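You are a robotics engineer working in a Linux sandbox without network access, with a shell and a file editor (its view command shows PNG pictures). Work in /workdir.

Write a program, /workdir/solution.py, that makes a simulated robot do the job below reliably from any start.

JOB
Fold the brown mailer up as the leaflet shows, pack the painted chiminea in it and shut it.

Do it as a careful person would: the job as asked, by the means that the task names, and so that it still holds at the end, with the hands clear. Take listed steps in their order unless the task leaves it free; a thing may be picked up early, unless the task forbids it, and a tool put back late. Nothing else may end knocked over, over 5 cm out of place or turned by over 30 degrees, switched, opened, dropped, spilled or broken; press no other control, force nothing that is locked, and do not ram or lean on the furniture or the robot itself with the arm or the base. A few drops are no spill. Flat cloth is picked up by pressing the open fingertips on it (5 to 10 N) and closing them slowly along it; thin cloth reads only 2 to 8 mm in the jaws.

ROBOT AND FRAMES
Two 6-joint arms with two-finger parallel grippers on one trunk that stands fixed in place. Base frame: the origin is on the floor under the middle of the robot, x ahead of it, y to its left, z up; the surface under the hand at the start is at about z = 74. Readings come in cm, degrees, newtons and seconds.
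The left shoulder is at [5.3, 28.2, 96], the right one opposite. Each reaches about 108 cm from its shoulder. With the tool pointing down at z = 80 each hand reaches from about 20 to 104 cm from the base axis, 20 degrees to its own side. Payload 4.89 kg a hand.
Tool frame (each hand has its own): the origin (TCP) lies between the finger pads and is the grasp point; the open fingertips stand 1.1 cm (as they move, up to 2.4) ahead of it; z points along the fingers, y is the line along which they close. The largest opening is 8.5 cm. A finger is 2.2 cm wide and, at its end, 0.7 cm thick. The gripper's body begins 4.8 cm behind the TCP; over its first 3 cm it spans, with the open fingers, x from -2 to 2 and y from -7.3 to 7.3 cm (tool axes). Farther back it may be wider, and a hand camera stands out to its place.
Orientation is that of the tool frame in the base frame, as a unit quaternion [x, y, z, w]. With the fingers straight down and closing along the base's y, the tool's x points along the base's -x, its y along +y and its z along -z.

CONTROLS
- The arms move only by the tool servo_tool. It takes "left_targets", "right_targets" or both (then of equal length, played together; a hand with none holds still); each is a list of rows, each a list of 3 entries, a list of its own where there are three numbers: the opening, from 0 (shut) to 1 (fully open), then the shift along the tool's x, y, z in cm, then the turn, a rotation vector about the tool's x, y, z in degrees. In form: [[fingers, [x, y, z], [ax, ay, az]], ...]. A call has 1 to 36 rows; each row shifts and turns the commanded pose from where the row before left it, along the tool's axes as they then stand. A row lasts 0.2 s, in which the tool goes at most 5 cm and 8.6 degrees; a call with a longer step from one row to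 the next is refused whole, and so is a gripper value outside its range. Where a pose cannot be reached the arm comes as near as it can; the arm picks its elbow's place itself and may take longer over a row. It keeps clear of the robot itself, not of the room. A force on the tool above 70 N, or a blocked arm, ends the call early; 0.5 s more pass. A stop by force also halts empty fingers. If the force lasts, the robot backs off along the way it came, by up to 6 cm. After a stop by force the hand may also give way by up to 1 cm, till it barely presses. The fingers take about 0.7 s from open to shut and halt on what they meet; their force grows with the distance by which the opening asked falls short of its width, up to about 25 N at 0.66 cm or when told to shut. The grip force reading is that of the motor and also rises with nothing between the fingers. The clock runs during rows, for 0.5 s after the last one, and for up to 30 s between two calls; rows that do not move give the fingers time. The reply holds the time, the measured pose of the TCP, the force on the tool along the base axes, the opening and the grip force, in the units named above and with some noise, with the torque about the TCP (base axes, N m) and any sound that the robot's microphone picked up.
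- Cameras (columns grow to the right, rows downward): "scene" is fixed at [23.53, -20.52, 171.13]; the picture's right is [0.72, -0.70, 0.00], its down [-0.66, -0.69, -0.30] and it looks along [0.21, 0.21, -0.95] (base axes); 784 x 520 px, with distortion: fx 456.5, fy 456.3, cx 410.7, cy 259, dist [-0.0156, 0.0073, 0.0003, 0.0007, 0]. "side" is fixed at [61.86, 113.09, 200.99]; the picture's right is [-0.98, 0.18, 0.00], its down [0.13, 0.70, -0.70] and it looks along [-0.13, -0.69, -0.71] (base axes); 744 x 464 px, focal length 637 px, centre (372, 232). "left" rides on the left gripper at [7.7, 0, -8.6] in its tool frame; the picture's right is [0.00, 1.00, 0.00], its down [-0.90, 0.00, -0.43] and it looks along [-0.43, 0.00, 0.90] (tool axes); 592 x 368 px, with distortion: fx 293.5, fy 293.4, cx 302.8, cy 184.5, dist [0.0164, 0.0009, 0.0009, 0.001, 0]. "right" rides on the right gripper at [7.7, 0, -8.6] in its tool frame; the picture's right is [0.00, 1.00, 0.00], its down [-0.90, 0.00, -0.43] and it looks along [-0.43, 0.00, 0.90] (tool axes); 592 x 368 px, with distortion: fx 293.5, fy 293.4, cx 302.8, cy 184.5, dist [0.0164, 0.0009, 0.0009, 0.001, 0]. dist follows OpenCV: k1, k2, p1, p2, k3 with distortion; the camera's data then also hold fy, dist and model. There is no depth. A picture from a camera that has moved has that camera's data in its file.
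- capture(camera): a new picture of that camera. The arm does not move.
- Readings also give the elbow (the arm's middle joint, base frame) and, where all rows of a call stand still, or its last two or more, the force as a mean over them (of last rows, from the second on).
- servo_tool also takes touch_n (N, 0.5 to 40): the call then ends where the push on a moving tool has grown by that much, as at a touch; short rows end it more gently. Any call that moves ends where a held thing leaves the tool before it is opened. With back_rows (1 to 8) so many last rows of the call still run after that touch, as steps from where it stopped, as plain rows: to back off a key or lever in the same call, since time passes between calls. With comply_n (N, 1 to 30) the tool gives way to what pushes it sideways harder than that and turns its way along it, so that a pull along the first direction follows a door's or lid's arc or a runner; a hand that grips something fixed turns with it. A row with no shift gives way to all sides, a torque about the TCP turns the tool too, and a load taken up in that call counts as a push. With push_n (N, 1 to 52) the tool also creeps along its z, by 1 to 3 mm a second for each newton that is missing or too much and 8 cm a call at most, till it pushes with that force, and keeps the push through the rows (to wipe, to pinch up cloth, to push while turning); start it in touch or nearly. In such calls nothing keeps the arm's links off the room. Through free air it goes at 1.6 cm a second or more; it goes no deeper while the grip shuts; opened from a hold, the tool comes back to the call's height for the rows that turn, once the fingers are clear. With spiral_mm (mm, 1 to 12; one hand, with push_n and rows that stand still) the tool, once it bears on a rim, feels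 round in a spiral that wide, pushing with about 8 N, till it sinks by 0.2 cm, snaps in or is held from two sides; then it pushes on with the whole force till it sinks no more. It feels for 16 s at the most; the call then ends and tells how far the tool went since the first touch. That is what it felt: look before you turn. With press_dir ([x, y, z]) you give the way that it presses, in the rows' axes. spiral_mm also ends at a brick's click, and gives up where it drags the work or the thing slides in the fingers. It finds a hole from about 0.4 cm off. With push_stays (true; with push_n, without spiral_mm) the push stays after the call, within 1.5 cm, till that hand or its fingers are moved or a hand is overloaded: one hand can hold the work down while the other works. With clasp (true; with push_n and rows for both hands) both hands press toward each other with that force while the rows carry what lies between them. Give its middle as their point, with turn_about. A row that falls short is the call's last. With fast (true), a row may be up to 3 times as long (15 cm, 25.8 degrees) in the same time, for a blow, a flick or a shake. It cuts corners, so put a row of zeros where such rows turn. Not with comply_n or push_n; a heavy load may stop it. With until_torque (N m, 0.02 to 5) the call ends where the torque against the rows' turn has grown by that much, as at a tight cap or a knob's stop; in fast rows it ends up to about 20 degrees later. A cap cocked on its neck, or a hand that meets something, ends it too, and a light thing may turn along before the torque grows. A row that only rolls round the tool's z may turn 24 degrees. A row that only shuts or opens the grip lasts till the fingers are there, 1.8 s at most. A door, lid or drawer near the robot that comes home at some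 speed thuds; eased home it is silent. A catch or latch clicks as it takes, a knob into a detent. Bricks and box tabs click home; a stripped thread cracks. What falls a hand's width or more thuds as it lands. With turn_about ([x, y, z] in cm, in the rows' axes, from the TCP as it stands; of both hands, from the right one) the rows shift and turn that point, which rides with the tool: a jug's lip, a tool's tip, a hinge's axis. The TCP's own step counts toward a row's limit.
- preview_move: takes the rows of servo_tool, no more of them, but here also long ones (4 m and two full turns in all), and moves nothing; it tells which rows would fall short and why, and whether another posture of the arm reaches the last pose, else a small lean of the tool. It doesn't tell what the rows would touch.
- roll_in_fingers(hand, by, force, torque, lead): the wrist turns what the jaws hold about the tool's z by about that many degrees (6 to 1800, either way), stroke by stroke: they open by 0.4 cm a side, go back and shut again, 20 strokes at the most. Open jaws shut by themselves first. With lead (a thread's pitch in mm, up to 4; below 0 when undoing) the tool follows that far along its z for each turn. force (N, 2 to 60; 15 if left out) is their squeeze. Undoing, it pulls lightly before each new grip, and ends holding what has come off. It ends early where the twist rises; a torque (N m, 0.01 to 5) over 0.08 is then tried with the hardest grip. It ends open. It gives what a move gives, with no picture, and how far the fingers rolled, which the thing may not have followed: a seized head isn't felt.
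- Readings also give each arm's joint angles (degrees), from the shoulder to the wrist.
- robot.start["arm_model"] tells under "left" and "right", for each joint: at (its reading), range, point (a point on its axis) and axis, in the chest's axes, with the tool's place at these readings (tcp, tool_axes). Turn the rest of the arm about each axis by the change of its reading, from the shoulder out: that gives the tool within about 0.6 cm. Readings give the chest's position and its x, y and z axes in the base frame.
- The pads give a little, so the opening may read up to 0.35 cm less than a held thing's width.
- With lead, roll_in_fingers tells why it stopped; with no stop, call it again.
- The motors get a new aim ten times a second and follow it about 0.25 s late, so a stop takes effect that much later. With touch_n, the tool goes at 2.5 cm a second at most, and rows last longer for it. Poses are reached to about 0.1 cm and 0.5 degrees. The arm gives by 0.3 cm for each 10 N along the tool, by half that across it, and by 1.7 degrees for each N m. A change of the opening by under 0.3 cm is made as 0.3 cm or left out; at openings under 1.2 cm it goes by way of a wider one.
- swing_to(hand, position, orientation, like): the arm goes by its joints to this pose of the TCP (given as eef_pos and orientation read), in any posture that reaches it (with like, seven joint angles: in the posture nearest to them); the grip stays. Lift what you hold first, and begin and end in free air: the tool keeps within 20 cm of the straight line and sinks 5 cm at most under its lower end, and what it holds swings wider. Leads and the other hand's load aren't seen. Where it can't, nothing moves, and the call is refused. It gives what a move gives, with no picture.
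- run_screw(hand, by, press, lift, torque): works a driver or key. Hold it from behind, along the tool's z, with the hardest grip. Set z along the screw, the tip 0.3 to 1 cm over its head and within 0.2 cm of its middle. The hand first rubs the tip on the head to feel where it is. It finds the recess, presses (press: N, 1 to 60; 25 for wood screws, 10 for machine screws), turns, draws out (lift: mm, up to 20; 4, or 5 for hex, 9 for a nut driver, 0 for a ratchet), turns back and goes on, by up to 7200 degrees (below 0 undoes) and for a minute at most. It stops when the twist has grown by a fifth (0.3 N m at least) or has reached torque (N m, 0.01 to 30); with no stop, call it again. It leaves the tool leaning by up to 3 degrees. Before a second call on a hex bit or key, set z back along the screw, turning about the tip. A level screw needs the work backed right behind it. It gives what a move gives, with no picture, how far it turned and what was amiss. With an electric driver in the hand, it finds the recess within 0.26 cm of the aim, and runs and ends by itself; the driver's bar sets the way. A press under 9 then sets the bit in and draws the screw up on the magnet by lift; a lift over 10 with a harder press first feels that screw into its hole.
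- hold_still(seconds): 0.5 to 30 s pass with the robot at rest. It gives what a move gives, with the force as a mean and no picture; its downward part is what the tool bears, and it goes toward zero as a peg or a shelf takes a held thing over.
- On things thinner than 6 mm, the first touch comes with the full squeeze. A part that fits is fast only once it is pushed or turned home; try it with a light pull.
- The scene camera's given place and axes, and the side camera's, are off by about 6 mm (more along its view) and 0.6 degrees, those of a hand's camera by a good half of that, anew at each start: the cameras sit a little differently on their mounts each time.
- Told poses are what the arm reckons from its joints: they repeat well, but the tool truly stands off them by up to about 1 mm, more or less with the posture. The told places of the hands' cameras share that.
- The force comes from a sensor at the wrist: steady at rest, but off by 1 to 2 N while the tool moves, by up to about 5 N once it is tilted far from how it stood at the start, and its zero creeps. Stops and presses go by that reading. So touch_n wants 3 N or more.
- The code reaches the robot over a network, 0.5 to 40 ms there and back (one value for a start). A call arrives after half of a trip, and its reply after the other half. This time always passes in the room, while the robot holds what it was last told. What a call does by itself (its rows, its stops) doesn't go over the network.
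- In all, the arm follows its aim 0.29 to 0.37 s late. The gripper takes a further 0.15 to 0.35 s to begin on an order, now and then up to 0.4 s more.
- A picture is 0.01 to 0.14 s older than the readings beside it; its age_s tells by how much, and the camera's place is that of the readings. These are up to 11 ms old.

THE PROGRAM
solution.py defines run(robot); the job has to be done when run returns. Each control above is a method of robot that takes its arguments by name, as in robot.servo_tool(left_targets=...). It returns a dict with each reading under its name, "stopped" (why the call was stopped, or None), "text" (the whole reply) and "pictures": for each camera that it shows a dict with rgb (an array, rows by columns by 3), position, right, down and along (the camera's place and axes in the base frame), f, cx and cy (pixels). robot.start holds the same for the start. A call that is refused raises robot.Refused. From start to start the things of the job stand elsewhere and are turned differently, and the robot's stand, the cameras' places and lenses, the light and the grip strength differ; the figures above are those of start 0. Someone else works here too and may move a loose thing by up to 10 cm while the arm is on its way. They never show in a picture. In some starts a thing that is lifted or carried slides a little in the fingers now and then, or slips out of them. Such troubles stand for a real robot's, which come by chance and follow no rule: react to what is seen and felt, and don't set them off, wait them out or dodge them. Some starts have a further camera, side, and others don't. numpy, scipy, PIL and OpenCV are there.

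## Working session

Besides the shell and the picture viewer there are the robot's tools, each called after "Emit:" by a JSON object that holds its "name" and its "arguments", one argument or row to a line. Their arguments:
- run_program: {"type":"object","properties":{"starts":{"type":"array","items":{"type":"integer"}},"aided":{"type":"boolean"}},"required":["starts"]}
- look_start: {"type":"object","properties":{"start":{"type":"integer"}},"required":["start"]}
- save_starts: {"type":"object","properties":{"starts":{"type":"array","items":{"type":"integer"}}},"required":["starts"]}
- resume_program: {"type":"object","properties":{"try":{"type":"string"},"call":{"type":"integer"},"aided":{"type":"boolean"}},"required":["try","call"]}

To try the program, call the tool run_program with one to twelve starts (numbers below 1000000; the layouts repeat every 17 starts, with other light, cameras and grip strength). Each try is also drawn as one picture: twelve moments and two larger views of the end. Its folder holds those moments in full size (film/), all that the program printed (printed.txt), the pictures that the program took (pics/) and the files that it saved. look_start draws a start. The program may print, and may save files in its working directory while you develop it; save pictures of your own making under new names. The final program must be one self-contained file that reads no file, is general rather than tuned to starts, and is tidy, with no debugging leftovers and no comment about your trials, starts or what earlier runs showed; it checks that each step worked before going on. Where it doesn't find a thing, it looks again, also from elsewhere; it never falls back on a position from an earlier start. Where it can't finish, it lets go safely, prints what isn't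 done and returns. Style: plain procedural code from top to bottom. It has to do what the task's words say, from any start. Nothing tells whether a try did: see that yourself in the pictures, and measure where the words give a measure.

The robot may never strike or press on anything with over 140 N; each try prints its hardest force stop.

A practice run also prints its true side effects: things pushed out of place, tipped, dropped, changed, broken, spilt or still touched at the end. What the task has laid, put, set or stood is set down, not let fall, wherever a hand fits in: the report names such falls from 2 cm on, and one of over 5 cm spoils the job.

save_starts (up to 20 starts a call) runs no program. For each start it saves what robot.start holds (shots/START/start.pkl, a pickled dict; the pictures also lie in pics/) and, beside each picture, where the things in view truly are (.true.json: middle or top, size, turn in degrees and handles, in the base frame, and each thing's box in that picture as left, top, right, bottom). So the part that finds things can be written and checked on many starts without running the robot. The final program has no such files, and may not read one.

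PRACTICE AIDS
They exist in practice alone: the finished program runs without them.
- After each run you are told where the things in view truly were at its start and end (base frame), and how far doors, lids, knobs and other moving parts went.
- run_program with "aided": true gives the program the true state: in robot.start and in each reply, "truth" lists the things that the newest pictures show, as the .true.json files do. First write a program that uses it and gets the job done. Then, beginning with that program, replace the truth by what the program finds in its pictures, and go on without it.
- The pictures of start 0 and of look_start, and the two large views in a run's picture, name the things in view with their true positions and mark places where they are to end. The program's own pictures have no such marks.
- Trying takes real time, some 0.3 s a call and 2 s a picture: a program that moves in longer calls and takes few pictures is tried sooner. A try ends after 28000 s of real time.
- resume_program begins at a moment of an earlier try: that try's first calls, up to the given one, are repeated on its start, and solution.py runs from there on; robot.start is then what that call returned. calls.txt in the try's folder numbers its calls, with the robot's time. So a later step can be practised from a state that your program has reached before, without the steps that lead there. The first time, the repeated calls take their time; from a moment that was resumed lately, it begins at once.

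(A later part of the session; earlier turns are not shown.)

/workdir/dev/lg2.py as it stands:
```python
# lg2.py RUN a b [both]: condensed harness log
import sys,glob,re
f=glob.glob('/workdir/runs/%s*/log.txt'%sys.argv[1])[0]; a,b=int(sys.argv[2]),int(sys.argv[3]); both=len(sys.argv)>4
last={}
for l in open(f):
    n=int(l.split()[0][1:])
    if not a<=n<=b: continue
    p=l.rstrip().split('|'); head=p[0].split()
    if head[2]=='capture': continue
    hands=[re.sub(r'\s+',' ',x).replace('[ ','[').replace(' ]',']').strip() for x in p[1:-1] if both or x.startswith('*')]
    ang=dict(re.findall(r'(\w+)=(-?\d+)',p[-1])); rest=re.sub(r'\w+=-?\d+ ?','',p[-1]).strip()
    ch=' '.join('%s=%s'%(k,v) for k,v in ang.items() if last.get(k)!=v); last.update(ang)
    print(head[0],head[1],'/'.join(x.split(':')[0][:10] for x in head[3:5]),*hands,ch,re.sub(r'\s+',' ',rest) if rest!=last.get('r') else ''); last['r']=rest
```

```bash
cd /workdir && cat runs/073_start49/dev.txt | cut -c1-220; python dev/lg2.py 073_start49 345 425 both
```

```text
11 t=22 survey (41.7 7.0 -158.0) sh0.93 err [0.29 0.12] -0.2  Fmax 1
   mount [ 0.26  0.2  -0.13 -0.39  0.23  0.11] back edge 66.5
   chim 13 [ 54.94 -22.65] 53 err [-0.24 -0.15] 1 tilt 0
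17 t=36 inspect (41.7 7.0 -158.0) sh0.90 err [0.28 0.1 ] -0.2  Fmax 1
   confirm 19 right fold_front_wall share 0.79 shift 0.28 looked 73
55 t=118 fold the front wall (41.8 6.9 -158.3) sh0.89 err [0.29 0.14] -0.1 F=96/96 Lfe=-44/-44 Rfe=-44/-44 Fmax 27
   confirm 58 left until_done share 1.00 shift 0.58 looked 95
   moved 61 brown mailer [41.6, 6.8, 74.2] -> [39.1, 9.5, 74.2] -90.0 0
68 t=152 slide the mailer into place (39.3 9.7 -89.6) sh0.98 err [ 0.25 -0.21] -0.1 F=90/90 Fmax 2
   confirm 70 right fold_back_wall share 0.83 shift 0.31 looked 106
117 t=273 fold the back wall (39.5 9.7 -89.1) sh0.97 err [ 0.2 -0.2] -0.1 F=90/90 B=94/96 L=-19/-21 T=4/5 Lbe=-44/-45 Rbe=-45/-45 Fmax 45
   confirm 119 right until_done share 0.90 shift 0.21 looked 82
   moved 122 brown mailer [39.6, 9.6, 74.2] -> [46.0, 9.8, 74.2] -90.0 0
128 t=300 slide the mailer into place (46.2 10.0 -89.8) sh0.95 err [ 0.21 -0.2 ] -0.2 F=90/90 B=93/93 L=-21/-22 Fmax 1
   confirm 131 left hold_floor share 0.91 shift 0.23 looked 120
144 t=344 fold the right back ear (46.2 10.0 -89.8) sh0.95 err [ 0.19 -0.23] -0.2 F=90/90 B=86/86 L=-21/-22 Rbe=96/97 Fmax 21
   confirm 146 right hold_floor share 0.87 shift 0.08 looked 166
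159 t=383 fold the left back ear (46.3 10.0 -89.8) sh0.94 err [ 0.21 -0.18] -0.2 F=90/90 B=84/85 L=-21/-22 Lbe=93/95 Fmax 20
   confirm 162 left hold_floor share 0.91 shift 0.20 looked 77
175 t=428 fold the right front ear (46.3 10.0 -89.7) sh0.95 err [ 0.2  -0.22] -0.3 F=89/88 B=84/85 L=-21/-22 Rfe=92/94 Fmax 19
   confirm 177 right hold_floor share 0.80 shift 0.07 looked 132
190 t=467 fold the left front ear (46.3 10.0 -89.7) sh0.95 err [ 0.19 -0.19] -0.1 F=88/87 B=84/85 L=-21/-22 Lfe=92/93 Fmax 20
   confirm 193 left hold_floor share 0.94 shift 0.23 looked 86
   #216 ['roll_side_wall:905', 'fold_side_wall:920'] stopped in row 16 (right hand): the held thing left the tool; the commanded pose is now the measured one
   #219 ['fold_side_wall:923', 'until_done:1073'] stopped in row 3 (right hand): the held thing left the tool; the commanded pose is now the measured one
   #226 ['fold_side_wall:928', 'until_done:1073'] heard: click
235 t=562 lock the right wall (46.7 10.1 -87.2) sh0.97 err [ 0.2  -0.23] -0.4 F=89/89 B=89/89 L=-22/-22 Ro=90/89 Rt=91/91 Ri=88/88 Fmax 43
   confirm 237 right hold_floor share 0.81 shift 0.17 looked 110
   #271 ['fold_side_wall:928', 'until_done:1073'] heard: click
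280 t=654 lock the left wall (46.8 10.2 -86.9) sh0.97 err [ 0.21 -0.25] -0.1 F=89/89 B=89/89 L=-21/-22 Lo=89/89 Lt=91/92 Li=88/87 Fmax 35
   chim 282 [ 54.91 -22.64] 53 err [-0.21 -0.16] 1 tilt 0
   chim 284 [ 54.91 -22.65] 53 err [-0.21 -0.15] 1 tilt 0
   hover 286 [-0.36 -0.18] 1
   moved 289 painted chiminea [54.7, -22.9, 75.3] -> [46.2, -6.2, 76.5] 3.0 0
   confirm 290 right move_chiminea share 0.00 shift 0.00 looked 0
   moved 291 painted chiminea [46.2, -6.2, 76.5] -> [46.2, 9.8, 76.8] 3.0 0
   moved 292 painted chiminea [46.2, 9.8, 76.8] -> [46.2, 9.9, 75.6] 3.0 0
299 t=695 pack the chiminea (46.8 10.2 -86.9) sh0.98 err [ 0.19 -0.24] -0.1 F=89/89 B=89/89 L=-21/-22 Fmax 2
   chim 301 [46.38 10.01] 93 err [-0.18 -0.11] 0 tilt 0
   confirm 304 left fold_wing share 0.96 shift 0.37 looked 135
321 t=750 fold the right wing (47.1 10.2 -86.7) sh0.98 err [ 0.17 -0.12] -0.3 F=91/90 B=89/90 L=-14/-15 Rw=97/95 Fmax 2
   confirm 323 right fold_wing share 0.96 shift 0.08 looked 132
339 t=794 fold the left wing (47.3 10.1 -86.8) sh0.98 err [ 0.16 -0.11] -0.2 F=91/90 B=89/90 L=-11/-12 T=-3/0 Lw=93/93 Rw=98/95 Fmax 2
   confirm 342 left hold_left_wall share 0.88 shift 0.53 looked 201
   confirm 347 right fold_tuck_flap share 0.87 shift 0.95 looked 109
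357 t=844 fold the tuck flap (48.3 9.3 -86.2) sh1.00 err [ 0.23 -0.13] 0.2 F=91/90 B=90/91 L=-10/-11 T=50/51 Rw=98/95 Fmax 10
   confirm 360 left hold_left_wall share 0.91 shift 0.54 looked 184
   moved 365 brown mailer [48.3, 8.2, 74.1] -> [44.1, 7.8, 74.2] -85.0 0
   moved 365 painted chiminea [47.3, 8.1, 75.6] -> [43.2, 7.7, 75.6] 5.0 0
   moved 366 brown mailer [44.1, 7.8, 74.2] -> [42.7, 7.8, 74.2] -86.0 0
   moved 366 painted chiminea [43.2, 7.7, 75.6] -> [42.0, 7.6, 75.6] 5.0 0
   moved 376 brown mailer [42.2, 7.8, 74.2] -> [42.5, 7.8, 75.7] -87.0 18
   moved 376 painted chiminea [41.5, 7.6, 75.6] -> [42.4, 7.7, 77.2] 5.0 18
   moved 377 brown mailer [42.5, 7.8, 75.7] -> [44.5, 7.9, 74.1] -87.0 0
   moved 377 painted chiminea [42.4, 7.7, 77.2] -> [43.2, 7.7, 75.6] 6.0 0
>> 379 While trying to shut the lid: the lid does not go down freely
388 t=912 shut the lid (45.1 8.3 -86.1) sh0.96 err [ 0.24 -0.15] 0.1 F=92/90 B=90/91 L=24/24 T=58/61 Fmax 32
   confirm 391 left hold_left_wall share 0.87 shift 0.55 looked 213
   #402 ['bring_lid_down:1044', 'shut_lid:1052'] stopped in row 4 (right hand): the held thing left the tool; the commanded pose is now the measured one
   #404 ['bring_lid_down:1044', 'shut_lid:1052'] stopped in row 4 (right hand): the held thing left the tool; the commanded pose is now the measured one
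424 t=1002 shut the lid (46.6 7.5 -85.2) sh0.99 err [ 0.29 -0.24] 0.2 F=92/91 B=92/91 L=53/53 T=47/48 Lw=89/92 Li=88/91 Fmax 11
   confirm 427 left hold_left_wall share 0.99 shift 0.63 looked 118
458 t=1088 shut the lid (48.6 6.8 -84.3) sh0.99 err [ 0.19 -0.18] -0.7 F=91/91 B=91/91 L=53/53 T=47/48 Lw=88/92 Lt=91/88 Li=88/91 Fmax 11
   confirm 461 left hold_left_wall share 0.97 shift 0.62 looked 127
492 t=1175 shut the lid (50.6 6.1 -83.1) sh1.00 err [ 0.22 -0.2 ] 0.1 F=91/91 B=91/91 L=53/53 T=49/48 Lw=87/92 Lt=91/87 Li=88/92 Fmax 11
   confirm 495 left hold_left_wall share 0.97 shift 0.64 looked 128
526 t=1262 shut the lid (52.7 5.4 -82.4) sh1.00 err [ 0.19 -0.16] -0.6 F=91/91 B=91/91 L=53/53 T=47/48 Lw=85/92 Lt=91/86 Li=88/93 Fmax 10
>> 526 FAILED could not shut the lid
#345 t=809 hold_down/hold_left_ *l [-7.91 -1.02 4.23] F[-0.2 0.9 2.5] w0.00 r [29.67 -6.99 22.99] F[-0.1 -0.3 -0.1] w8.51 F=90 B=90 L=-12 Lfe=89 Lbe=89 Lw=93 Lo=89 Lt=91 Li=88 Rw=95 Rt=91 Ri=89 box [ 1. -0.1] 1 t0
#346 t=813 travel/take_lid l [-7.91 -1.06 2.74] F[0.4 0.6 2.] w0.00 *r [2.49 7.3 22.06] F[0.4 -0.6 0.3] w4.99  
#348 t=815 take_lid/fold_tuck_ l [-7.9 -1.05 2.74] F[0.5 0.5 1.8] w0.00 *r [2.45 7.43 16.74] F[0.2 -0.1 0.3] w4.00  
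#349 t=817 set_grip/take_lid l [-7.9 -1.05 2.74] F[0.4 0.5 1.9] w0.00 *r [2.56 7.41 16.62] F[0.5 -0.5 0.2] w0.29  
#350 t=822 fold_tuck_/until_done l [-7.93 -1.06 2.73] F[-1. 0.4 1.2] w0.00 *r [2.58 7.59 15.04] F[-1.5 3.1 9.1] w0.32 L=-18 T=100 Lfe=90 Lbe=90 Lo=90 Rbe=89 box [1. 0.8] 1 t0
#351 t=828 fold_tuck_/until_done l [-7.89 -1.06 2.74] F[0.2 0.8 1.1] w0.00 *r [2.52 3.21 20.28] F[-1. 0.7 -0.5] w3.01 B=91 L=-11 T=51 Lfe=89 Lbe=89 Lo=89 Li=89 box [1.1 0.8] 1 t0
#352 t=829 fold_tuck_/until_done l [-7.88 -1.06 2.74] F[0.1 1.1 1.2] w0.00 *r [2.56 1.19 27.32] F[-1.2 0.5 -0.4] w3.01 Rfe=89 
#353 t=832 go_aside/fold_tuck_ *l [-36.22 -3.33 21.56] F[-0.2 -0.2 0.9] w0.00 r [2.54 1.2 27.3] F[-1.5 0.9 -0.3] w3.01 Ro=89 
#354 t=839 travel/photograph l [-36.24 -3.33 21.56] F[0.5 -0.1 0.3] w0.00 *r [-10.64 -2.33 29.11] F[0. -0.6 0.1] w8.51  
#356 t=844 travel/photograph l [-36.24 -3.33 21.56] F[0.1 -0.1 0.2] w0.00 *r [10.52 -3.52 29.1] F[-0.1 -0.3 -0.] w8.51  
#358 t=849 go_aside/shut_lid l [-37.12 -3.96 21.56] F[-0.1 -0.2 0.9] w0.00 *r [29.52 -8.33 22.98] F[0.4 -0.4 0.3] w8.51  box [ 0.2 -0.2] 0 t0
#359 t=852 travel/hold_down *l [-7.91 -1.16 11.93] F[0. 1. 1.8] w0.00 r [29.53 -8.33 22.98] F[-0.1 -0.3 0.1] w8.51  
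#361 t=855 feel_for/hold_down *l [-7.9 -0.92 6.6] F[0. 0.5 2.1] w0.00 r [29.52 -8.33 22.98] F[-0.2 -0.4 -0.1] w8.51  
#362 t=858 feel_for/hold_down *l [-7.84 -0.92 5.53] F[-0.5 1.3 1.2] w0.00 r [29.52 -8.32 22.97] F[-0.2 -0.4 0.3] w8.51 Lt=90 Rt=90 box [ 0.5 -0.2] 0 t0 stopped in row 10 (left hand): the force on the to
#363 t=860 hold_down/hold_left_ *l [-7.84 -0.91 3.88] F[-0.3 1.2 2.3] w0.00 r [29.52 -8.33 22.98] F[-0.1 -0.4 0.1] w8.51  box [ 1.1 -0.1] 0 t0
#364 t=863 travel/bring_lid_ l [-7.85 -0.91 2.44] F[0.1 0.9 1.8] w0.00 *r [0.02 4.31 23.01] F[-0.1 -0.5 0.2] w8.24  
#365 t=866 bring_lid_/shut_lid l [-7.84 -0.91 2.45] F[0.2 0.3 1.6] w0.00 *r [-0.02 -1.89 12.86] F[0.5 -0.8 -0.2] w8.24 L=-8 box [ 1.3 -4.3] 1 t0
#366 t=868 bring_lid_/shut_lid l [-7.84 -0.9 2.45] F[0.1 0.4 1.7] w0.00 *r [0.02 -0.86 12.17] F[0.7 -0.7 1.9] w5.68 B=90 L=-21 T=64 Lw=92 box [ 1.2 -5.7] 0 t0
#367 t=870 bring_lid_/shut_lid l [-7.83 -0.91 2.45] F[-0.1 0.3 1.9] w0.00 *r [0.04 -1.04 11.76] F[0.3 -0.9 1.3] w5.63 L=-19 T=67 
#368 t=872 bring_lid_/shut_lid l [-7.84 -0.91 2.45] F[-0.1 0.3 1.9] w0.00 *r [-0.04 -1.48 11.1] F[0. -0.9 1.9] w5.41 L=-18 T=74 box [ 1.1 -6. ] 0 t0
#369 t=874 bring_lid_/shut_lid l [-7.83 -0.92 2.45] F[-0.1 0.3 1.9] w0.00 *r [0. -1.74 10.4] F[-0.8 -0.4 3.9] w5.09 L=-14 T=84 box [ 1.2 -6. ] 0 t0
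#370 t=875 bring_lid_/shut_lid l [-7.83 -0.91 2.45] F[-0.1 0.3 1.9] w0.00 *r [0.02 -1.75 10.06] F[-0. 2.2 8.] w5.09 B=91 L=-11 T=88 box [ 1.2 -6.2] 0 t0
#371 t=877 bring_lid_/shut_lid l [-7.83 -0.92 2.46] F[-0.2 0.2 1.9] w0.00 *r [-0.03 -1.78 9.78] F[1.9 2.7 16.8] w5.09 B=92 L=-8 T=92 
#372 t=878 bring_lid_/shut_lid l [-7.83 -0.93 2.46] F[-0.2 0.2 2.] w0.00 *r [-0.03 -1.74 9.58] F[2.3 2.1 22.1] w5.09 L=-5 T=97 
#373 t=880 bring_lid_/shut_lid l [-7.83 -0.93 2.47] F[-0.2 0.2 1.9] w0.00 *r [-0.03 -1.75 9.42] F[3.4 1.2 27.] w5.09 L=-2 T=100 
#374 t=882 bring_lid_/shut_lid l [-7.82 -0.93 2.47] F[-0.2 0.2 1.9] w0.00 *r [-0.05 -1.93 9.02] F[4.6 1.2 31.1] w5.36 L=3 T=105 box [ 1.1 -6.2] -1 t0
#375 t=883 bring_lid_/shut_lid l [-7.82 -0.94 2.47] F[-0.2 0.2 1.9] w0.00 *r [-0.07 -2.2 8.64] F[4. -1.3 32.] w5.57 B=91 L=9 T=108 
#376 t=884 bring_lid_/shut_lid l [-7.83 -0.93 2.47] F[-0.2 0.3 1.9] w0.00 *r [-0.06 -2.52 7.68] F[2.4 -1.9 23.8] w5.57 B=88 L=45 T=93 Li=90 box [ 1.1 -5.9] -1 t18
#377 t=886 bring_lid_/shut_lid l [-7.83 -0.92 2.45] F[0.3 0.5 2.] w0.00 *r [-0.04 -3.16 6.84] F[0. 1.2 10.] w6.72 B=92 L=32 T=82 box [ 1.2 -3.9] -1 t0
#378 t=889 go_aside/bring_lid_ *l [-36.36 -3.95 21.58] F[-0.7 -0.5 0.6] w0.00 r [-0.05 -3.16 6.86] F[0.1 2.7 11.3] w6.69  
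#379 t=891 shut_lid/until_done l [-36.36 -3.95 21.58] F[0.1 -0.4 0.3] w0.00 *r [-0.08 -3.7 7.19] F[0.4 6.4 19.1] w6.96 L=28 T=83 Lbe=90 box [ 1.2 -4. ] -1 t0
#380 t=893 set_grip/free_hands l [-36.36 -3.95 21.57] F[0. -0.5 0.] w0.00 *r [-0.07 -4.37 7.12] F[0.1 -1. 9.9] w8.51 B=90 L=37 T=68 Lbe=89 box [ 1.1 -3.1] -1 t0
#381 t=896 free_hands/until_done l [-36.36 -3.94 21.56] F[-0.1 -0.3 0.1] w0.00 *r [-0.04 -5.19 21.03] F[-0.5 -0.4 0.] w8.51 B=91 L=24 T=61 box [ 1.1 -3.4] 0 t0
#382 t=900 go_aside/free_hands l [-36.36 -3.93 21.56] F[-0.1 -0.2 0.] w0.00 *r [29.55 -8.37 22.81] F[0.5 -0.5 0.2] w8.51  
#383 t=904 travel/photograph l [-36.36 -3.94 21.57] F[0.3 -0.4 0.4] w0.00 *r [-10.76 -2.32 28.9] F[-0.3 -0.5 0.2] w8.51  
#385 t=909 travel/photograph l [-36.37 -3.94 21.56] F[-0.2 -0.5 0.8] w0.00 *r [10.43 -3.5 28.94] F[-0.1 -0.4 -0.] w8.51  
#387 t=912 travel/photograph l [-36.36 -3.93 21.56] F[-0.3 -0.1 0.7] w0.00 *r [20.01 -4.92 16.37] F[0.4 0.9 0.1] w8.51  
#389 t=919 go_aside/shut_lid l [-37.23 -0.58 21.56] F[-0.3 -0. 0.8] w0.00 *r [29.69 -5.12 22.96] F[0.1 -0.6 -0.1] w8.51  box [ 0.2 -0.2] 0 t0
#390 t=922 travel/hold_down *l [-7.99 -1.11 11.76] F[-0.1 0.6 1.2] w0.00 r [29.7 -5.12 22.96] F[0.1 -0.5 -0.2] w8.51  
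#392 t=925 feel_for/hold_down *l [-7.82 -1.02 6.52] F[0. 0.6 1.8] w0.00 r [29.69 -5.12 22.96] F[-0. -0.4 -0.3] w8.51  
#393 t=928 feel_for/hold_down *l [-7.84 -0.97 5.34] F[0.4 0.7 1.8] w0.00 r [29.69 -5.11 22.95] F[0.1 -0.7 0.] w8.51 Lt=89 box [ 0.6 -0.2] 0 t0 stopped in row 11 (left hand): the force on the to
#394 t=930 hold_down/hold_left_ *l [-7.85 -1. 3.91] F[-0.4 0.5 2.7] w0.00 r [29.68 -5.13 22.96] F[0. -0.8 -0.] w8.51 Lbe=90 box [ 1.2 -0.1] 0 t0
#395 t=934 travel/bring_lid_ l [-7.85 -0.97 2.43] F[0.2 0.8 1.7] w0.00 *r [-0.01 4.29 22.92] F[0.3 -0.9 -0.2] w8.19  
#396 t=937 bring_lid_/shut_lid l [-7.84 -0.97 2.43] F[0.1 1.1 1.6] w0.00 *r [-0.04 -1.89 12.97] F[0.4 -0.4 0.7] w8.24 L=34 Lbe=89 box [1.2 0.1] 1 t0
#397 t=939 bring_lid_/shut_lid l [-7.83 -0.97 2.43] F[0. 1.4 1.7] w0.00 *r [-0. -0.89 12.22] F[0.9 -1.1 0.5] w5.84 L=29 box [ 1.1 -0.5] 1 t0
#398 t=940 bring_lid_/shut_lid l [-7.83 -0.97 2.43] F[0.1 1.3 1.6] w0.00 *r [-0.01 -1.11 11.82] F[0. -1.4 0.6] w5.44 L=33 T=68 
#399 t=942 bring_lid_/shut_lid l [-7.83 -0.97 2.43] F[-0. 1.3 1.6] w0.00 *r [-0.04 -1.54 11.13] F[0.5 -0.9 1.1] w5.44 L=38 T=73 box [ 1.1 -0.4] 0 t0
#400 t=943 bring_lid_/shut_lid l [-7.83 -0.97 2.43] F[-0.1 1.2 1.2] w0.00 *r [0.03 -1.86 10.39] F[0.6 -1.1 1.4] w4.96 L=44 T=79 box [ 1.2 -0. ] 0 t0
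#401 t=945 bring_lid_/shut_lid l [-7.83 -0.97 2.43] F[-0.1 1.2 1.2] w0.00 *r [0.01 -2.01 9.78] F[0.2 -1.4 2.4] w4.45 L=49 T=86 box [1.2 0.2] 0 t0
#402 t=946 bring_lid_/shut_lid l [-7.83 -0.96 2.43] F[0. 1.3 1.2] w0.00 *r [0.08 -2.06 9.07] F[0. -0.5 2.4] w4.13 B=92 L=54 T=87 box [1.2 0.7] 0 t0 stopped in row 4 (right hand): the held thing left
#403 t=947 bring_lid_/shut_lid l [-7.84 -0.97 2.43] F[0. 1.5 1.2] w0.00 *r [-0.03 -2.14 9.06] F[0. -1.1 2.3] w4.13 L=55 T=85 box [1.1 0.7] 0 t0
#404 t=948 bring_lid_/shut_lid l [-7.83 -0.97 2.43] F[0. 1.3 1.3] w0.00 *r [-0.03 -2.11 8.61] F[0. -0.1 2.6] w3.07 L=61 T=97 Lbe=90 box [1.1 0.9] 0 t0 stopped in row 4 (right hand): the held thing left
#405 t=949 bring_lid_/shut_lid l [-7.83 -0.97 2.43] F[0.2 1.3 1.3] w0.00 *r [-0.04 -2.07 8.57] F[-0.1 -1. 1.1] w3.84 L=60 T=80 box [1.1 1.3] 0 t0
#406 t=952 bring_lid_/shut_lid l [-7.83 -0.97 2.43] F[0.1 1.3 1.3] w0.00 *r [0.03 -2.1 8.2] F[-0.3 -0.7 1.7] w3.60 L=63 T=78 Lbe=89 box [1.2 1.6] 0 t0
#407 t=954 bring_lid_/shut_lid l [-7.83 -0.97 2.43] F[0.1 1.3 1.3] w0.00 *r [0.03 -2.23 7.66] F[-0.6 -0. 1.7] w3.52 L=68 T=72 box [1.2 2. ] 0 t0
#408 t=955 bring_lid_/shut_lid l [-7.84 -0.97 2.43] F[0.1 1.3 1.3] w0.00 *r [0.09 -2.42 7.15] F[-0.7 -0. 1.4] w3.47 L=71 T=70 
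#409 t=956 bring_lid_/shut_lid l [-7.83 -0.97 2.43] F[0.1 1.4 1.4] w0.00 *r [0.07 -2.59 6.69] F[-1.4 0.2 1.6] w3.47 L=74 T=68 
#410 t=958 bring_lid_/shut_lid l [-7.83 -0.97 2.43] F[0.1 1.4 1.4] w0.00 *r [0.03 -3.42 6.34] F[-0.7 0.3 1.1] w5.47 T=61 box [1.2 1.8] 0 t0
#411 t=961 go_aside/bring_lid_ *l [-36.12 -0.83 21.65] F[-0.8 -0.8 0.5] w0.00 r [0.02 -3.4 6.34] F[-0.4 0.8 1.3] w5.52 L=73 
#412 t=963 shut_lid/until_done l [-36.12 -0.83 21.65] F[-0.2 -0.6 0.1] w0.00 *r [0. -4.25 6.26] F[-0.2 0.3 1.] w6.53 L=76 T=60 box [1.1 1.5] 0 t0
#413 t=964 shut_lid/until_done l [-36.12 -0.83 21.65] F[-0.2 -0.6 0.] w0.00 *r [-0.01 -4.43 6.11] F[-0.5 -0.5 1.4] w6.53 L=80 
#414 t=966 shut_lid/until_done l [-36.12 -0.83 21.65] F[-0.1 -0.6 0.1] w0.00 *r [-0. -4.53 5.82] F[-0.1 -0.5 1.7] w6.53 L=84 T=59 box [1.2 1.5] 0 t0
#415 t=968 shut_lid/until_done l [-36.11 -0.84 21.65] F[-0.2 -0.6 0.1] w0.00 *r [-0.02 -4.44 5.75] F[0.7 0.2 6.7] w6.59 L=85 T=49 
#416 t=969 shut_lid/until_done l [-36.11 -0.84 21.65] F[-0.2 -0.6 0.] w0.00 *r [-0.03 -4.3 5.57] F[0.6 2.2 11.2] w6.69 F=91 L=86 T=43 
#417 t=984 until_done/shut_maile l [-36.12 -0.84 21.65] F[-0.2 -0.6 0.] w0.00 r [-0.03 -4.33 5.52] F[0.2 2.1 10.5] w6.69 F=92 T=42 Lo=90 Li=91 Ri=90 box [1.1 1.4] 0 t0
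#418 t=987 shut_lid/until_done l [-36.12 -0.83 21.65] F[-0.2 -0.6 -0.1] w0.00 *r [0.06 -4.59 13.02] F[0. -0.7 -0.2] w6.53 F=91 B=91 L=53 T=48 Lo=89 box [1.1 1.2] 1 t0
#419 t=994 travel/photograph l [-36.12 -0.83 21.65] F[0.3 -0.4 0.4] w0.00 *r [-10.79 -2.17 28.9] F[0. -0.6 -0.] w8.51  
#421 t=999 travel/photograph l [-36.11 -0.83 21.65] F[-0.1 -0.3 0.5] w0.00 *r [10.51 -3.59 28.97] F[-0.1 -0.7 -0.1] w8.51  
#423 t=1002 travel/photograph l [-36.11 -0.83 21.65] F[0.2 -0.1 0.1] w0.00 *r [19.89 -4.97 16.42] F[-0.1 0.9 -0.1] w8.51  
#425 t=1009 go_aside/shut_lid l [-37. -1.66 21.65] F[0.4 -0.3 0.3] w0.00 *r [29.58 -7.17 22.91] F[0.1 -0.6 -0.1] w8.51  box [ 0.3 -0.2] 0 t0
```

```bash
cd /workdir && grep -h confirm runs/073*/dev.txt | awk '{print $4,$3,$6,$8,$10}' | sort | awk '{k=$1" "$2; s[k]=s[k]" "$3"/"$4"/"$5} END{for(k in s) print k":"s[k]}' | sort; diff <(sed -n '/^def hold_left_wall/,/^def until_done/p' old/core_072.py) <(sed -n '/^def hold_left_wall/,/^def until_done/p' dev/core.py); for r in runs/072* runs/073*; do echo $r $(grep hold_down/hold_left_ -h <(python dev/lg2.py $(basename $r) 300 420) | tail -n +1 | awk '{print $5,$6,$7,$8,$9,$10}' | grep -v '6\.[0-9]*\]' | tr '\n' ';'); done
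```

```text
fold_back_wall right: 0.83/0.31/106 0.85/0.07/120 0.88/0.12/128 0.88/0.14/104 0.90/0.13/114 0.90/0.21/105
fold_front_wall left: 0.00/0.00/6 0.55/0.44/82 0.65/0.62/55 0.70/1.23/48 0.75/1.00/55
fold_front_wall right: 0.79/0.28/73
fold_tuck_flap right: 0.84/0.10/113 0.87/0.95/109 0.92/0.10/119 0.94/0.99/109 0.96/0.10/126
fold_wing left: 0.59/0.60/139 0.82/0.36/127 0.89/0.29/110 0.93/0.58/145 0.96/0.37/135
fold_wing right: 0.90/0.10/136 0.95/0.03/133 0.96/0.07/129 0.96/0.08/132 0.96/0.08/143
hold_floor left: 0.31/0.13/179 0.41/0.78/175 0.46/0.47/151 0.61/0.22/127 0.63/0.19/127 0.63/0.38/134 0.63/0.79/112 0.64/0.26/122 0.66/0.19/121 0.68/0.62/172 0.69/0.44/114 0.70/0.22/107 0.71/0.28/109 0.72/0.35/100 0.73/0.78/109 0.78/0.27/111 0.79/0.30/99 0.79/0.52/119 0.85/0.15/164 0.91/0.20/77 0.91/0.23/120 0.94/0.23/86
hold_floor right: 0.60/0.07/159 0.65/0.17/168 0.72/0.17/106 0.80/0.07/132 0.81/0.16/153 0.81/0.17/110 0.81/0.20/109 0.83/0.01/169 0.87/0.08/166 0.88/0.07/140 0.89/0.12/179 0.92/0.09/144 0.92/0.12/166 0.93/0.08/159 0.95/0.05/140 0.95/0.08/133 0.95/0.09/155
hold_left_wall left: 0.45/0.96/227 0.49/0.41/211 0.49/0.46/179 0.51/0.51/183 0.52/0.45/188 0.63/0.79/192 0.63/1.17/190 0.69/1.13/192 0.78/0.26/182 0.87/0.55/213 0.88/0.53/201 0.91/0.54/184 0.97/0.62/127 0.97/0.64/128 0.99/0.63/118
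move_chiminea right: 0.00/0.00/0 0.00/0.00/0 0.22/0.33/13 0.38/2.30/37 0.45/1.95/38
until_done left: 1.00/0.58/95
until_done right: 0.90/0.21/82 0.97/0.05/113 0.98/0.04/109 0.98/0.04/118 1.00/0.04/119 1.00/0.06/117 1.00/0.08/118 1.00/0.09/115 1.00/0.09/63 1.00/0.11/68 1.00/0.12/73
runs/072_start40 [-7.87 -1.02 5.56] F[-1.1 -3. 11.6];[-7.89 -0.99 5.54] F[-0.4 -2.7 11.8];
runs/072_start41 [-7.91 -0.97 5.54] F[1.6 -1. 11.4];[-7.9 -1.02 5.54] F[1.5 -1. 11.3];
runs/072_start42 [-7.9 -1.04 5.54] F[1.1 0.2 11.4];[-7.78 -0.97 5.55] F[1.7 0.3 11.6];
runs/072_start43 [-7.88 -0.92 5.52] F[-0.4 -1.7 11.5];[-7.91 -0.91 5.53] F[-0.2 -2. 11.3];
runs/072_start44 [-7.92 -1. 5.54] F[1.7 -0.5 11.3];[-7.87 -0.98 5.54] F[1.8 -2.1 12.];
runs/072_start45 [-7.89 -0.97 5.59] F[0.1 -3.6 11.6];[-7.9 -0.94 5.56] F[-0. -3.4 11.9];
runs/073_start46 [-7.81 -1. 5.53] F[0.2 -1.8 12.4];[-7.96 -0.99 5.15] F[-1.1 -1.3 11.5];[-7.9 -1.03 5.48] F[-0.1 -1. 11.7];
runs/073_start47 [-7.96 -0.95 3.81] F[-2. 0.7 2.6];[-7.81 -0.97 5.57] F[-1.1 -1.2 11.9];
runs/073_start48 [-7.9 -0.98 5.56] F[0.5 -0.5 11.5];[-7.97 -0.92 5.56] F[0.7 -1. 11.8];
runs/073_start49 [-7.91 -1.02 4.23] F[-0.2 0.9 2.5];[-7.84 -0.91 3.88] F[-0.3 1.2 2.3];[-7.85 -1. 3.91] F[-0.4 0.5 2.7];
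runs/073_start50
runs/073_start56 [-7.83 -1.13 5.55] F[0.7 -1.9 10.9];[-7.83 -1.01 5.54] F[1.2 -2.2 11.2];
```

```bash
cd /workdir && grep -v confirm runs/073_start50/dev.txt | cut -c1-200 | head -32; python dev/lg2.py 073_start50 215 281 both
```

```text
12 t=22 survey (31.0 15.9 -79.4) sh0.96 err [-0.12 -0.15] 0.0  Fmax 1
   mount [ 0.39  0.46  0.36  0.11 -0.16 -0.34] back edge 58.5
   chim 14 [ 38.77 -10.26] 19 err [-0.17  0.06] 1 tilt 0
   chim 16 [ 38.82 -10.25] 19 err [-0.22  0.05] 1 tilt 0
   hover 18 [-0.29  0.04] 1
   moved 21 painted chiminea [38.6, -10.3, 75.3] -> [36.3, -17.0, 76.5] -72.0 0
   moved 22 painted chiminea [36.3, -17.0, 76.5] -> [36.3, -17.0, 75.3] -72.0 0
   chim 26 [ 36.49 -17.1 ] 18 err [-0.19  0.1 ] 0 tilt 0
30 t=56 inspect (31.0 15.9 -79.4) sh0.92 err [-0.12 -0.15] 0.0  Fmax 1
68 t=142 fold the front wall (31.2 16.0 -78.9) sh0.98 err [-0.12 -0.12] 0.1 F=96/96 Lfe=-44/-44 Rfe=-43/-44 Fmax 27
   moved 73 brown mailer [31.1, 16.1, 74.2] -> [30.9, 10.1, 74.2] -90.0 0
80 t=170 slide the mailer into place (31.1 10.0 -89.9) sh0.97 err [-0.09 -0.16] 0.1 F=90/90 Fmax 1
128 t=290 fold the back wall (31.2 10.1 -89.4) sh0.98 err [-0.11 -0.14] -0.1 F=90/90 B=95/96 L=-19/-21 T=4/5 Lbe=-45/-45 Rbe=-45/-45 Fmax 46
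   moved 133 brown mailer [31.3, 10.2, 74.2] -> [39.5, 10.1, 74.2] -90.0 0
139 t=317 slide the mailer into place (39.7 9.9 -89.8) sh0.97 err [-0.13 -0.15] -0.2 F=90/90 B=94/95 L=-20/-21 Fmax 1
155 t=361 fold the right back ear (39.7 10.0 -89.9) sh0.96 err [-0.12 -0.15] 0.1 F=90/90 B=86/87 L=-21/-21 Rbe=95/96 Fmax 20
170 t=400 fold the left back ear (39.7 10.0 -89.8) sh0.95 err [-0.13 -0.14] -0.0 F=90/90 B=86/86 L=-21/-21 Lbe=93/95 Fmax 21
   moved 175 brown mailer [39.8, 10.1, 74.2] -> [46.0, 10.1, 74.2] -90.0 0
181 t=426 slide the mailer into place (46.1 10.0 -89.9) sh0.90 err [-0.12 -0.14] -0.1 F=91/90 B=85/85 L=-21/-22 Fmax 1
197 t=470 fold the right front ear (46.2 10.0 -90.0) sh0.93 err [-0.12 -0.15] -0.2 F=89/88 B=85/85 L=-21/-22 Rfe=92/94 Fmax 20
212 t=509 fold the left front ear (46.2 10.0 -90.0) sh0.92 err [-0.1  -0.11] -0.0 F=89/87 B=85/85 L=-21/-22 Lfe=92/94 Rbe=99/96 Fmax 20
261 t=608 lock the right wall (46.3 10.0 -89.8) sh0.92 err [-0.12 -0.16] -0.0 F=88/87 B=86/86 L=-22/-22 Lfe=92/94 Rfe=92/89 Rbe=99/88 Ro=51/51 Rt=53/54 Ri=80/64 Fmax 59
   #272 ['fold_side_wall:921', 'until_done:1073'] stopped in row 4 (left hand): the force on the tool passed its limit at 70 N (the readings are from after the stop); the commanded pose is now the mea
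>> 272 While trying to lock the right wall: the right hand was stopped: stopped in row 4 (left hand): the force on the tool passed its limit at 70 N (the readings are from after the stop); the command
281 t=667 lock the right wall (46.9 9.7 -89.4) sh0.94 err [-0.15 -0.17] -0.0 F=88/88 B=85/85 L=-22/-22 Lfe=92/94 Lbe=98/95 Rbe=99/87 Ro=46/46 Rt=60/55 Ri=63/61 Fmax 20
   #298 ['fold_side_wall:935', 'until_done:1073'] stopped in row 3 (right hand): the force on the tool passed its limit at 70 N (the readings are from after the stop); the commanded pose is now the me
>> 298 While trying to lock the right wall: the right hand was stopped: stopped in row 3 (right hand): the force on the tool passed its limit at 70 N (the readings are from after the stop); the comman
307 t=738 lock the right wall (47.0 9.7 -89.5) sh0.92 err [-0.12 -0.17] -0.0 F=90/89 B=88/88 L=-22/-22 Lfe=91/94 Lbe=98/95 Rbe=99/88 Ro=40/40 Rt=62/56 Ri=60/61 Fmax 70
   moved 312 brown mailer [47.1, 9.8, 74.2] -> [46.1, 10.1, 74.2] -90.0 0
318 t=764 slide the mailer into place (46.3 10.0 -90.0) sh0.92 err [-0.15 -0.19] -0.0 F=90/90 B=88/88 L=-22/-22 Lfe=91/94 Lbe=99/95 Rbe=99/88 Rt=63/56 Ri=57/61 Fmax 2
   #337 ['fold_side_wall:937', 'until_done:1073'] stopped in row 4 (right hand): the held thing left the tool; the commanded pose is now the measured one
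344 t=825 lock the right wall (46.3 10.1 -90.0) sh0.92 err [-0.12 -0.16] -0.3 F=89/88 B=79/79 L=-23/-22 Lfe=91/94 Lbe=100/95 Rbe=99/96 Ro=40/40 Rt=59/51 Ri=55/56 Fmax 70
#216 t=521 feel_for/hold_down *l [-1.51 -1.31 1.57] F[1.1 1.5 -0.7] w0.00 r [30.04 -4.11 22.87] F[-0.1 -0.1 -0.1] w8.49 F=87 B=85 L=-22 Lfe=94 Lbe=95 Rfe=94 Rbe=96 box [-0.1 -0.1] 0 t0
#217 t=523 feel_for/hold_down *l [-1.54 -1.31 0.78] F[1.5 1.5 -0.4] w0.00 r [30.04 -4.11 22.87] F[0.1 -0.4 0.] w8.49  box [-0.1 -0.1] 0 t0 stopped in row 8 (left hand): the force on the too
#218 t=525 hold_down/hold_floor *l [-1.53 -1.3 0.72] F[1. -2.4 18.2] w0.00 r [30.04 -4.14 22.89] F[-0.2 -0.3 0.1] w8.49  box [-0.1 -0.1] 0 t0
#219 t=528 travel/turn_up l [-1.53 -1.29 0.72] F[1.2 -2.6 19.4] w0.00 *r [16.97 -0.03 1.47] F[-0.2 -0.3 -0.2] w6.39  
#220 t=530 feel_for/turn_up l [-1.53 -1.29 0.72] F[1.3 -1.9 19.3] w0.00 *r [17.09 -0.08 0.26] F[0.4 -0.9 -0.3] w6.39  box [-0.1 -0.1] 0 t0 stopped in row 11 (right hand): the force on the t
#221 t=531 turn_up/roll_side_ l [-1.52 -1.29 0.72] F[1.1 -2.1 19.4] w0.00 *r [16.81 0.04 0.27] F[2.1 -0.5 2.4] w6.44  box [-0.1 -0.1] 0 t0
#222 t=533 turn_up/roll_side_ l [-1.52 -1.28 0.72] F[1.2 -2. 19.2] w0.00 *r [16.52 0.07 0.25] F[1.8 -0.6 3.2] w6.44  
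#223 t=534 turn_up/roll_side_ l [-1.52 -1.28 0.72] F[1.2 -1.9 19.2] w0.00 *r [16.26 0.03 0.26] F[2. -1.2 3.4] w6.44  
#224 t=536 turn_up/roll_side_ l [-1.52 -1.28 0.72] F[1.2 -1.8 19.2] w0.00 *r [16.07 0.08 0.27] F[1.8 -1.2 3.2] w6.44  
#225 t=537 turn_up/roll_side_ l [-1.53 -1.28 0.72] F[1.2 -1.8 19.2] w0.00 *r [15.95 0.03 0.25] F[3.6 -0.3 2.5] w6.44  
#226 t=538 turn_up/roll_side_ l [-1.53 -1.27 0.72] F[1. -1.7 19.1] w0.00 *r [15.92 0.04 0.24] F[6.3 -2. 2.9] w6.49  
#227 t=540 turn_up/roll_side_ l [-1.55 -1.26 0.71] F[0.4 -1.6 19.4] w0.00 *r [14.81 0.05 3.46] F[8.4 0.1 3.6] w6.51 Rt=16 Ri=22 box [-0.2 -0.1] 0 t0
#228 t=542 turn_up/roll_side_ l [-1.55 -1.26 0.71] F[0.6 -1.6 19.3] w0.00 *r [17.03 0.06 0.6] F[-0. -0.1 0.1] w6.39 Ri=5 
#229 t=543 turn_up/roll_side_ l [-1.56 -1.26 0.71] F[0.9 -1.3 19.] w0.00 *r [16.77 0.07 0.26] F[2.7 -0.6 2.9] w6.44  
#230 t=545 turn_up/roll_side_ l [-1.54 -1.26 0.71] F[0.7 -1.3 19.1] w0.00 *r [16.51 0.01 0.25] F[2.1 -0.6 3.2] w6.44  
#231 t=546 turn_up/roll_side_ l [-1.54 -1.26 0.71] F[0.7 -1.2 19.] w0.00 *r [16.35 0.02 0.27] F[2.7 -0.8 3.3] w6.44  
#232 t=548 turn_up/roll_side_ l [-1.54 -1.25 0.71] F[0.8 -1.2 19.] w0.00 *r [16.18 0.07 0.26] F[2.1 -0.8 3.2] w6.44  
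#233 t=549 turn_up/roll_side_ l [-1.54 -1.25 0.71] F[0.8 -1.1 19.] w0.00 *r [15.95 0.08 0.26] F[2. -1.5 3.4] w6.44  
#234 t=550 turn_up/roll_side_ l [-1.54 -1.25 0.71] F[0.7 -1.2 19.] w0.00 *r [15.85 0.06 0.25] F[4.3 -0.2 3.1] w6.49  
#235 t=552 turn_up/roll_side_ l [-1.55 -1.25 0.71] F[0.6 -1. 18.9] w0.00 *r [15.82 0.07 0.24] F[6.6 -2.3 3.2] w6.49  
#236 t=554 turn_up/roll_side_ l [-1.55 -1.25 0.71] F[0.5 -1.2 19.] w0.00 *r [14.01 0.05 3.98] F[3.9 -0.2 1.7] w6.44 Rt=18 Ri=32 
#237 t=556 turn_up/roll_side_ l [-1.55 -1.25 0.7] F[0.5 -1. 19.] w0.00 *r [11.76 0.02 4.19] F[2.4 -0.6 1.] w6.39 Ro=9 Rt=20 Ri=48 
#238 t=558 roll_side_/fold_side_ l [-1.55 -1.25 0.7] F[0.3 -0.9 19.] w0.00 *r [22.88 0.05 7.23] F[0.8 -0.9 0.1] w6.39 Rt=7 Ri=21 
#239 t=561 roll_side_/fold_side_ l [-1.55 -1.25 0.7] F[0.5 -1. 19.1] w0.00 *r [21.52 0.11 0.72] F[0.7 -0.7 0.5] w0.00  
#240 t=565 roll_side_/fold_side_ l [-1.55 -1.24 0.7] F[1.4 -0.4 19.] w0.00 *r [12.15 -0.03 7.86] F[1.8 0.4 0.9] w4.83 Ro=62 Rt=17 Ri=40 
#241 t=569 roll_side_/fold_side_ l [-1.55 -1.24 0.7] F[0.8 -0.3 19.2] w0.00 *r [7.3 -0.03 2.09] F[-2. -1. 1.7] w2.65 B=86 Rfe=89 Rbe=89 Ro=89 Rt=98 Ri=56 box [-0.2 -0. ] 0 t0
#242 t=572 fold_side_/until_done l [-1.54 -1.23 0.7] F[0.9 -0.5 19.3] w0.00 *r [7.22 3.41 3.2] F[-1.5 0.2 4.5] w2.60 Ro=88 Ri=54 
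#243 t=573 fold_side_/until_done l [-1.54 -1.22 0.7] F[1.3 -0. 18.8] w0.00 *r [7.39 3.43 3.06] F[-8.5 1.2 11.3] w2.07 Ro=89 Rt=97 Ri=63 
#244 t=575 fold_side_/until_done l [-1.55 -1.23 0.7] F[1.4 0.4 20.3] w0.00 *r [7.4 3.41 2.9] F[-7.1 1.3 24.9] w2.07  box [-0.1 -0. ] 0 t0
#245 t=577 fold_side_/until_done l [-1.52 -1.22 0.71] F[2. 0.5 20.9] w0.00 *r [7.5 3.4 2.91] F[-14.9 0.6 22.9] w1.91 Rt=90 Ri=73 
#246 t=578 fold_side_/until_done l [-1.51 -1.22 0.71] F[2.2 1.1 20.3] w0.00 *r [7.52 3.4 2.9] F[-12.1 0.5 40.5] w1.89 Rt=89 Ri=74 
#247 t=579 fold_side_/until_done l [-1.5 -1.22 0.71] F[2.5 1.2 20.2] w0.00 *r [7.52 3.4 2.86] F[-11.2 0.7 44.8] w1.89 Rt=88 Ri=76 
#248 t=581 fold_side_/until_done l [-1.5 -1.22 0.71] F[2.7 1.3 20.1] w0.00 *r [7.51 3.39 2.56] F[-11.8 1. 47.5] w1.91 Rt=86 Ri=78 
#249 t=582 fold_side_/until_done l [-1.46 -1.21 0.71] F[3.1 1.3 20.1] w0.00 *r [7.81 3.31 1.81] F[-7.7 -1.3 40.2] w1.31 Rt=71 Ri=104 box [-0.1 -0.1] 0 t0
#250 t=584 fold_side_/until_done l [-1.46 -1.21 0.71] F[3.1 1.3 20.] w0.00 *r [7.86 3.28 1.75] F[-5.4 -0.9 46.] w1.20 Ro=90 Ri=106 box [ 0. -0.1] 0 t0
#251 t=585 fold_side_/until_done l [-1.45 -1.21 0.71] F[3.3 1.4 19.9] w0.00 *r [7.9 3.23 1.62] F[-6.5 0.5 52.9] w1.15  
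#252 t=587 fold_side_/until_done l [-1.45 -1.23 0.71] F[3.3 1.4 19.8] w0.00 *r [7.9 3.17 1.48] F[-3.6 -0.6 58.7] w1.13 Rt=70 Ri=107 
#253 t=588 fold_side_/until_done l [-1.45 -1.23 0.71] F[3.4 0.3 20.6] w0.00 *r [7.87 3.21 1.58] F[-6.4 -0.6 30.3] w1.29 Ri=108 
#254 t=590 fold_side_/until_done l [-1.45 -1.23 0.71] F[3.2 -0.5 21.2] w0.00 *r [7.83 3.38 2.7] F[-0.6 0.7 2.7] w2.48 Rfe=90 
#255 t=592 fold_side_/until_done l [-1.45 -1.22 0.71] F[2.8 -0.3 21.1] w0.00 *r [7.87 0.97 8.06] F[-0. -0.3 1.1] w2.48  
#256 t=594 go_aside/fold_side_ l [-1.46 -1.22 0.71] F[3.5 0.1 21.] w0.00 *r [29.92 -4.29 21.62] F[0.6 -1.3 0.3] w2.48  
#257 t=599 go_aside/fold_side_ *l [-35.96 -4.39 21.13] F[1.1 0.5 -0.5] w0.00 r [29.89 -4.25 21.61] F[-0.3 -0.6 0.4] w2.48 Rfe=89 Rbe=88 Ro=51 Rt=54 Ri=64 box [-0.1 -0.1] 0 t0
#258 t=603 travel/photograph l [-35.95 -4.38 21.13] F[0.8 0.6 -0.7] w0.00 *r [-10.61 -2.86 29.21] F[-0.4 -0.8 0.2] w8.51 T=5 
#260 t=608 travel/photograph l [-35.94 -4.39 21.12] F[0.8 1. -0.6] w0.00 *r [10.66 -2.88 29.] F[-0.1 -0.8 0.4] w8.51  
#262 t=613 go_aside/hold_floor l [-36.03 -4.35 21.13] F[0.9 1.2 -0.5] w0.00 *r [29.97 -4.37 22.87] F[0.5 -1. 0.1] w8.51  box [-0.1 -0.2] 0 t0
#263 t=618 travel/hold_down *l [-1.47 -1.37 6.71] F[1.4 1.7 -0.9] w0.00 r [29.96 -4.37 22.87] F[0.1 -1.3 0.4] w8.51  
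#265 t=621 feel_for/hold_down *l [-1.46 -1.26 1.51] F[1.5 1.6 -0.4] w0.00 r [29.96 -4.37 22.87] F[0.1 -1. 0.4] w8.51  
#266 t=623 feel_for/hold_down *l [-1.48 -1.27 0.75] F[1.6 1.8 0.] w0.00 r [29.96 -4.37 22.87] F[0.1 -1.3 0.2] w8.51  box [-0.1 -0.2] 0 t0 stopped in row 8 (left hand): the force on the too
#267 t=625 hold_down/hold_floor *l [-1.49 -1.26 0.72] F[1. -2.2 17.9] w0.00 r [29.97 -4.4 22.89] F[0.1 -1.2 0.4] w8.51  box [-0.1 -0.2] 0 t0
#268 t=627 travel/roll_side_ l [-1.49 -1.26 0.72] F[1.3 -2.5 19.4] w0.00 *r [22.98 -0.08 9.02] F[0.4 -0.2 -0.] w0.00  
#269 t=629 roll_side_/fold_side_ l [-1.49 -1.25 0.72] F[1.1 -2.3 19.4] w0.00 *r [21.53 0.04 0.71] F[0.5 -0.5 0.7] w0.00  box [-0.1 -0.1] 0 t0
#270 t=633 roll_side_/fold_side_ l [-1.49 -1.24 0.72] F[1.3 -1.7 19.4] w0.00 *r [12.13 0.01 7.81] F[-0.2 -0.7 0.5] w4.81  
#271 t=637 roll_side_/fold_side_ l [-1.48 -1.19 0.73] F[2.5 -1.1 18.5] w0.00 *r [6.85 -0.08 2.62] F[-9.1 -7.5 16.5] w3.40 F=88 Rfe=101 Rbe=114 Ro=54 Rt=52 Ri=70 
#272 t=638 fold_side_/until_done l [-1.47 -1.13 0.79] F[0.9 2.7 1.6] w0.00 *r [6.84 0.14 2.59] F[0.3 -0.7 0.1] w3.47 B=84 Rfe=94 Rbe=106 Rt=53 Ri=68 box [0.2 0.4] 0 t0 stopped in row 4 (left hand): the force on the too
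#273 t=645 set_grip/free_hands l [-1.46 -1.14 0.78] F[1.8 0.7 2.3] w0.00 *r [6.84 0.12 3.05] F[-0.4 -1.6 4.3] w5.41 B=85 Rbe=87 Ro=47 Rt=55 Ri=67 box [0.2 0.4] 0 t0
#274 t=648 free_hands/until_done l [-1.46 -1.13 0.78] F[2.2 0.8 2.5] w0.00 *r [6.98 -0.27 20.93] F[0.2 -0.8 0.3] w5.04 Ro=46 Ri=61 
#275 t=650 go_aside/free_hands l [-1.49 -1.12 0.77] F[1.6 1.2 2.6] w0.00 *r [29.94 -4.55 21.88] F[0.8 -1. 0.] w5.04  
#276 t=654 free_hands/until_done *l [-3.6 -1.12 20.85] F[1.3 1.2 -1.1] w0.00 r [29.94 -4.53 21.89] F[-0.2 -0.8 0.2] w5.04  
#277 t=658 go_aside/free_hands *l [-36.01 -4.14 21.62] F[0.4 1.1 -0.4] w0.00 r [29.93 -4.53 21.88] F[-0.1 -0.8 0.1] w5.04  
#278 t=662 travel/photograph l [-35.99 -4.14 21.63] F[1. 1.3 -0.5] w0.00 *r [-10.6 -2.87 28.96] F[-0.6 -0.8 0.3] w8.51  
#280 t=667 travel/photograph l [-35.97 -4.13 21.63] F[0.5 1.3 -0.4] w0.00 *r [10.59 -2.8 28.91] F[-0. -0.6 -0.1] w8.51  
```

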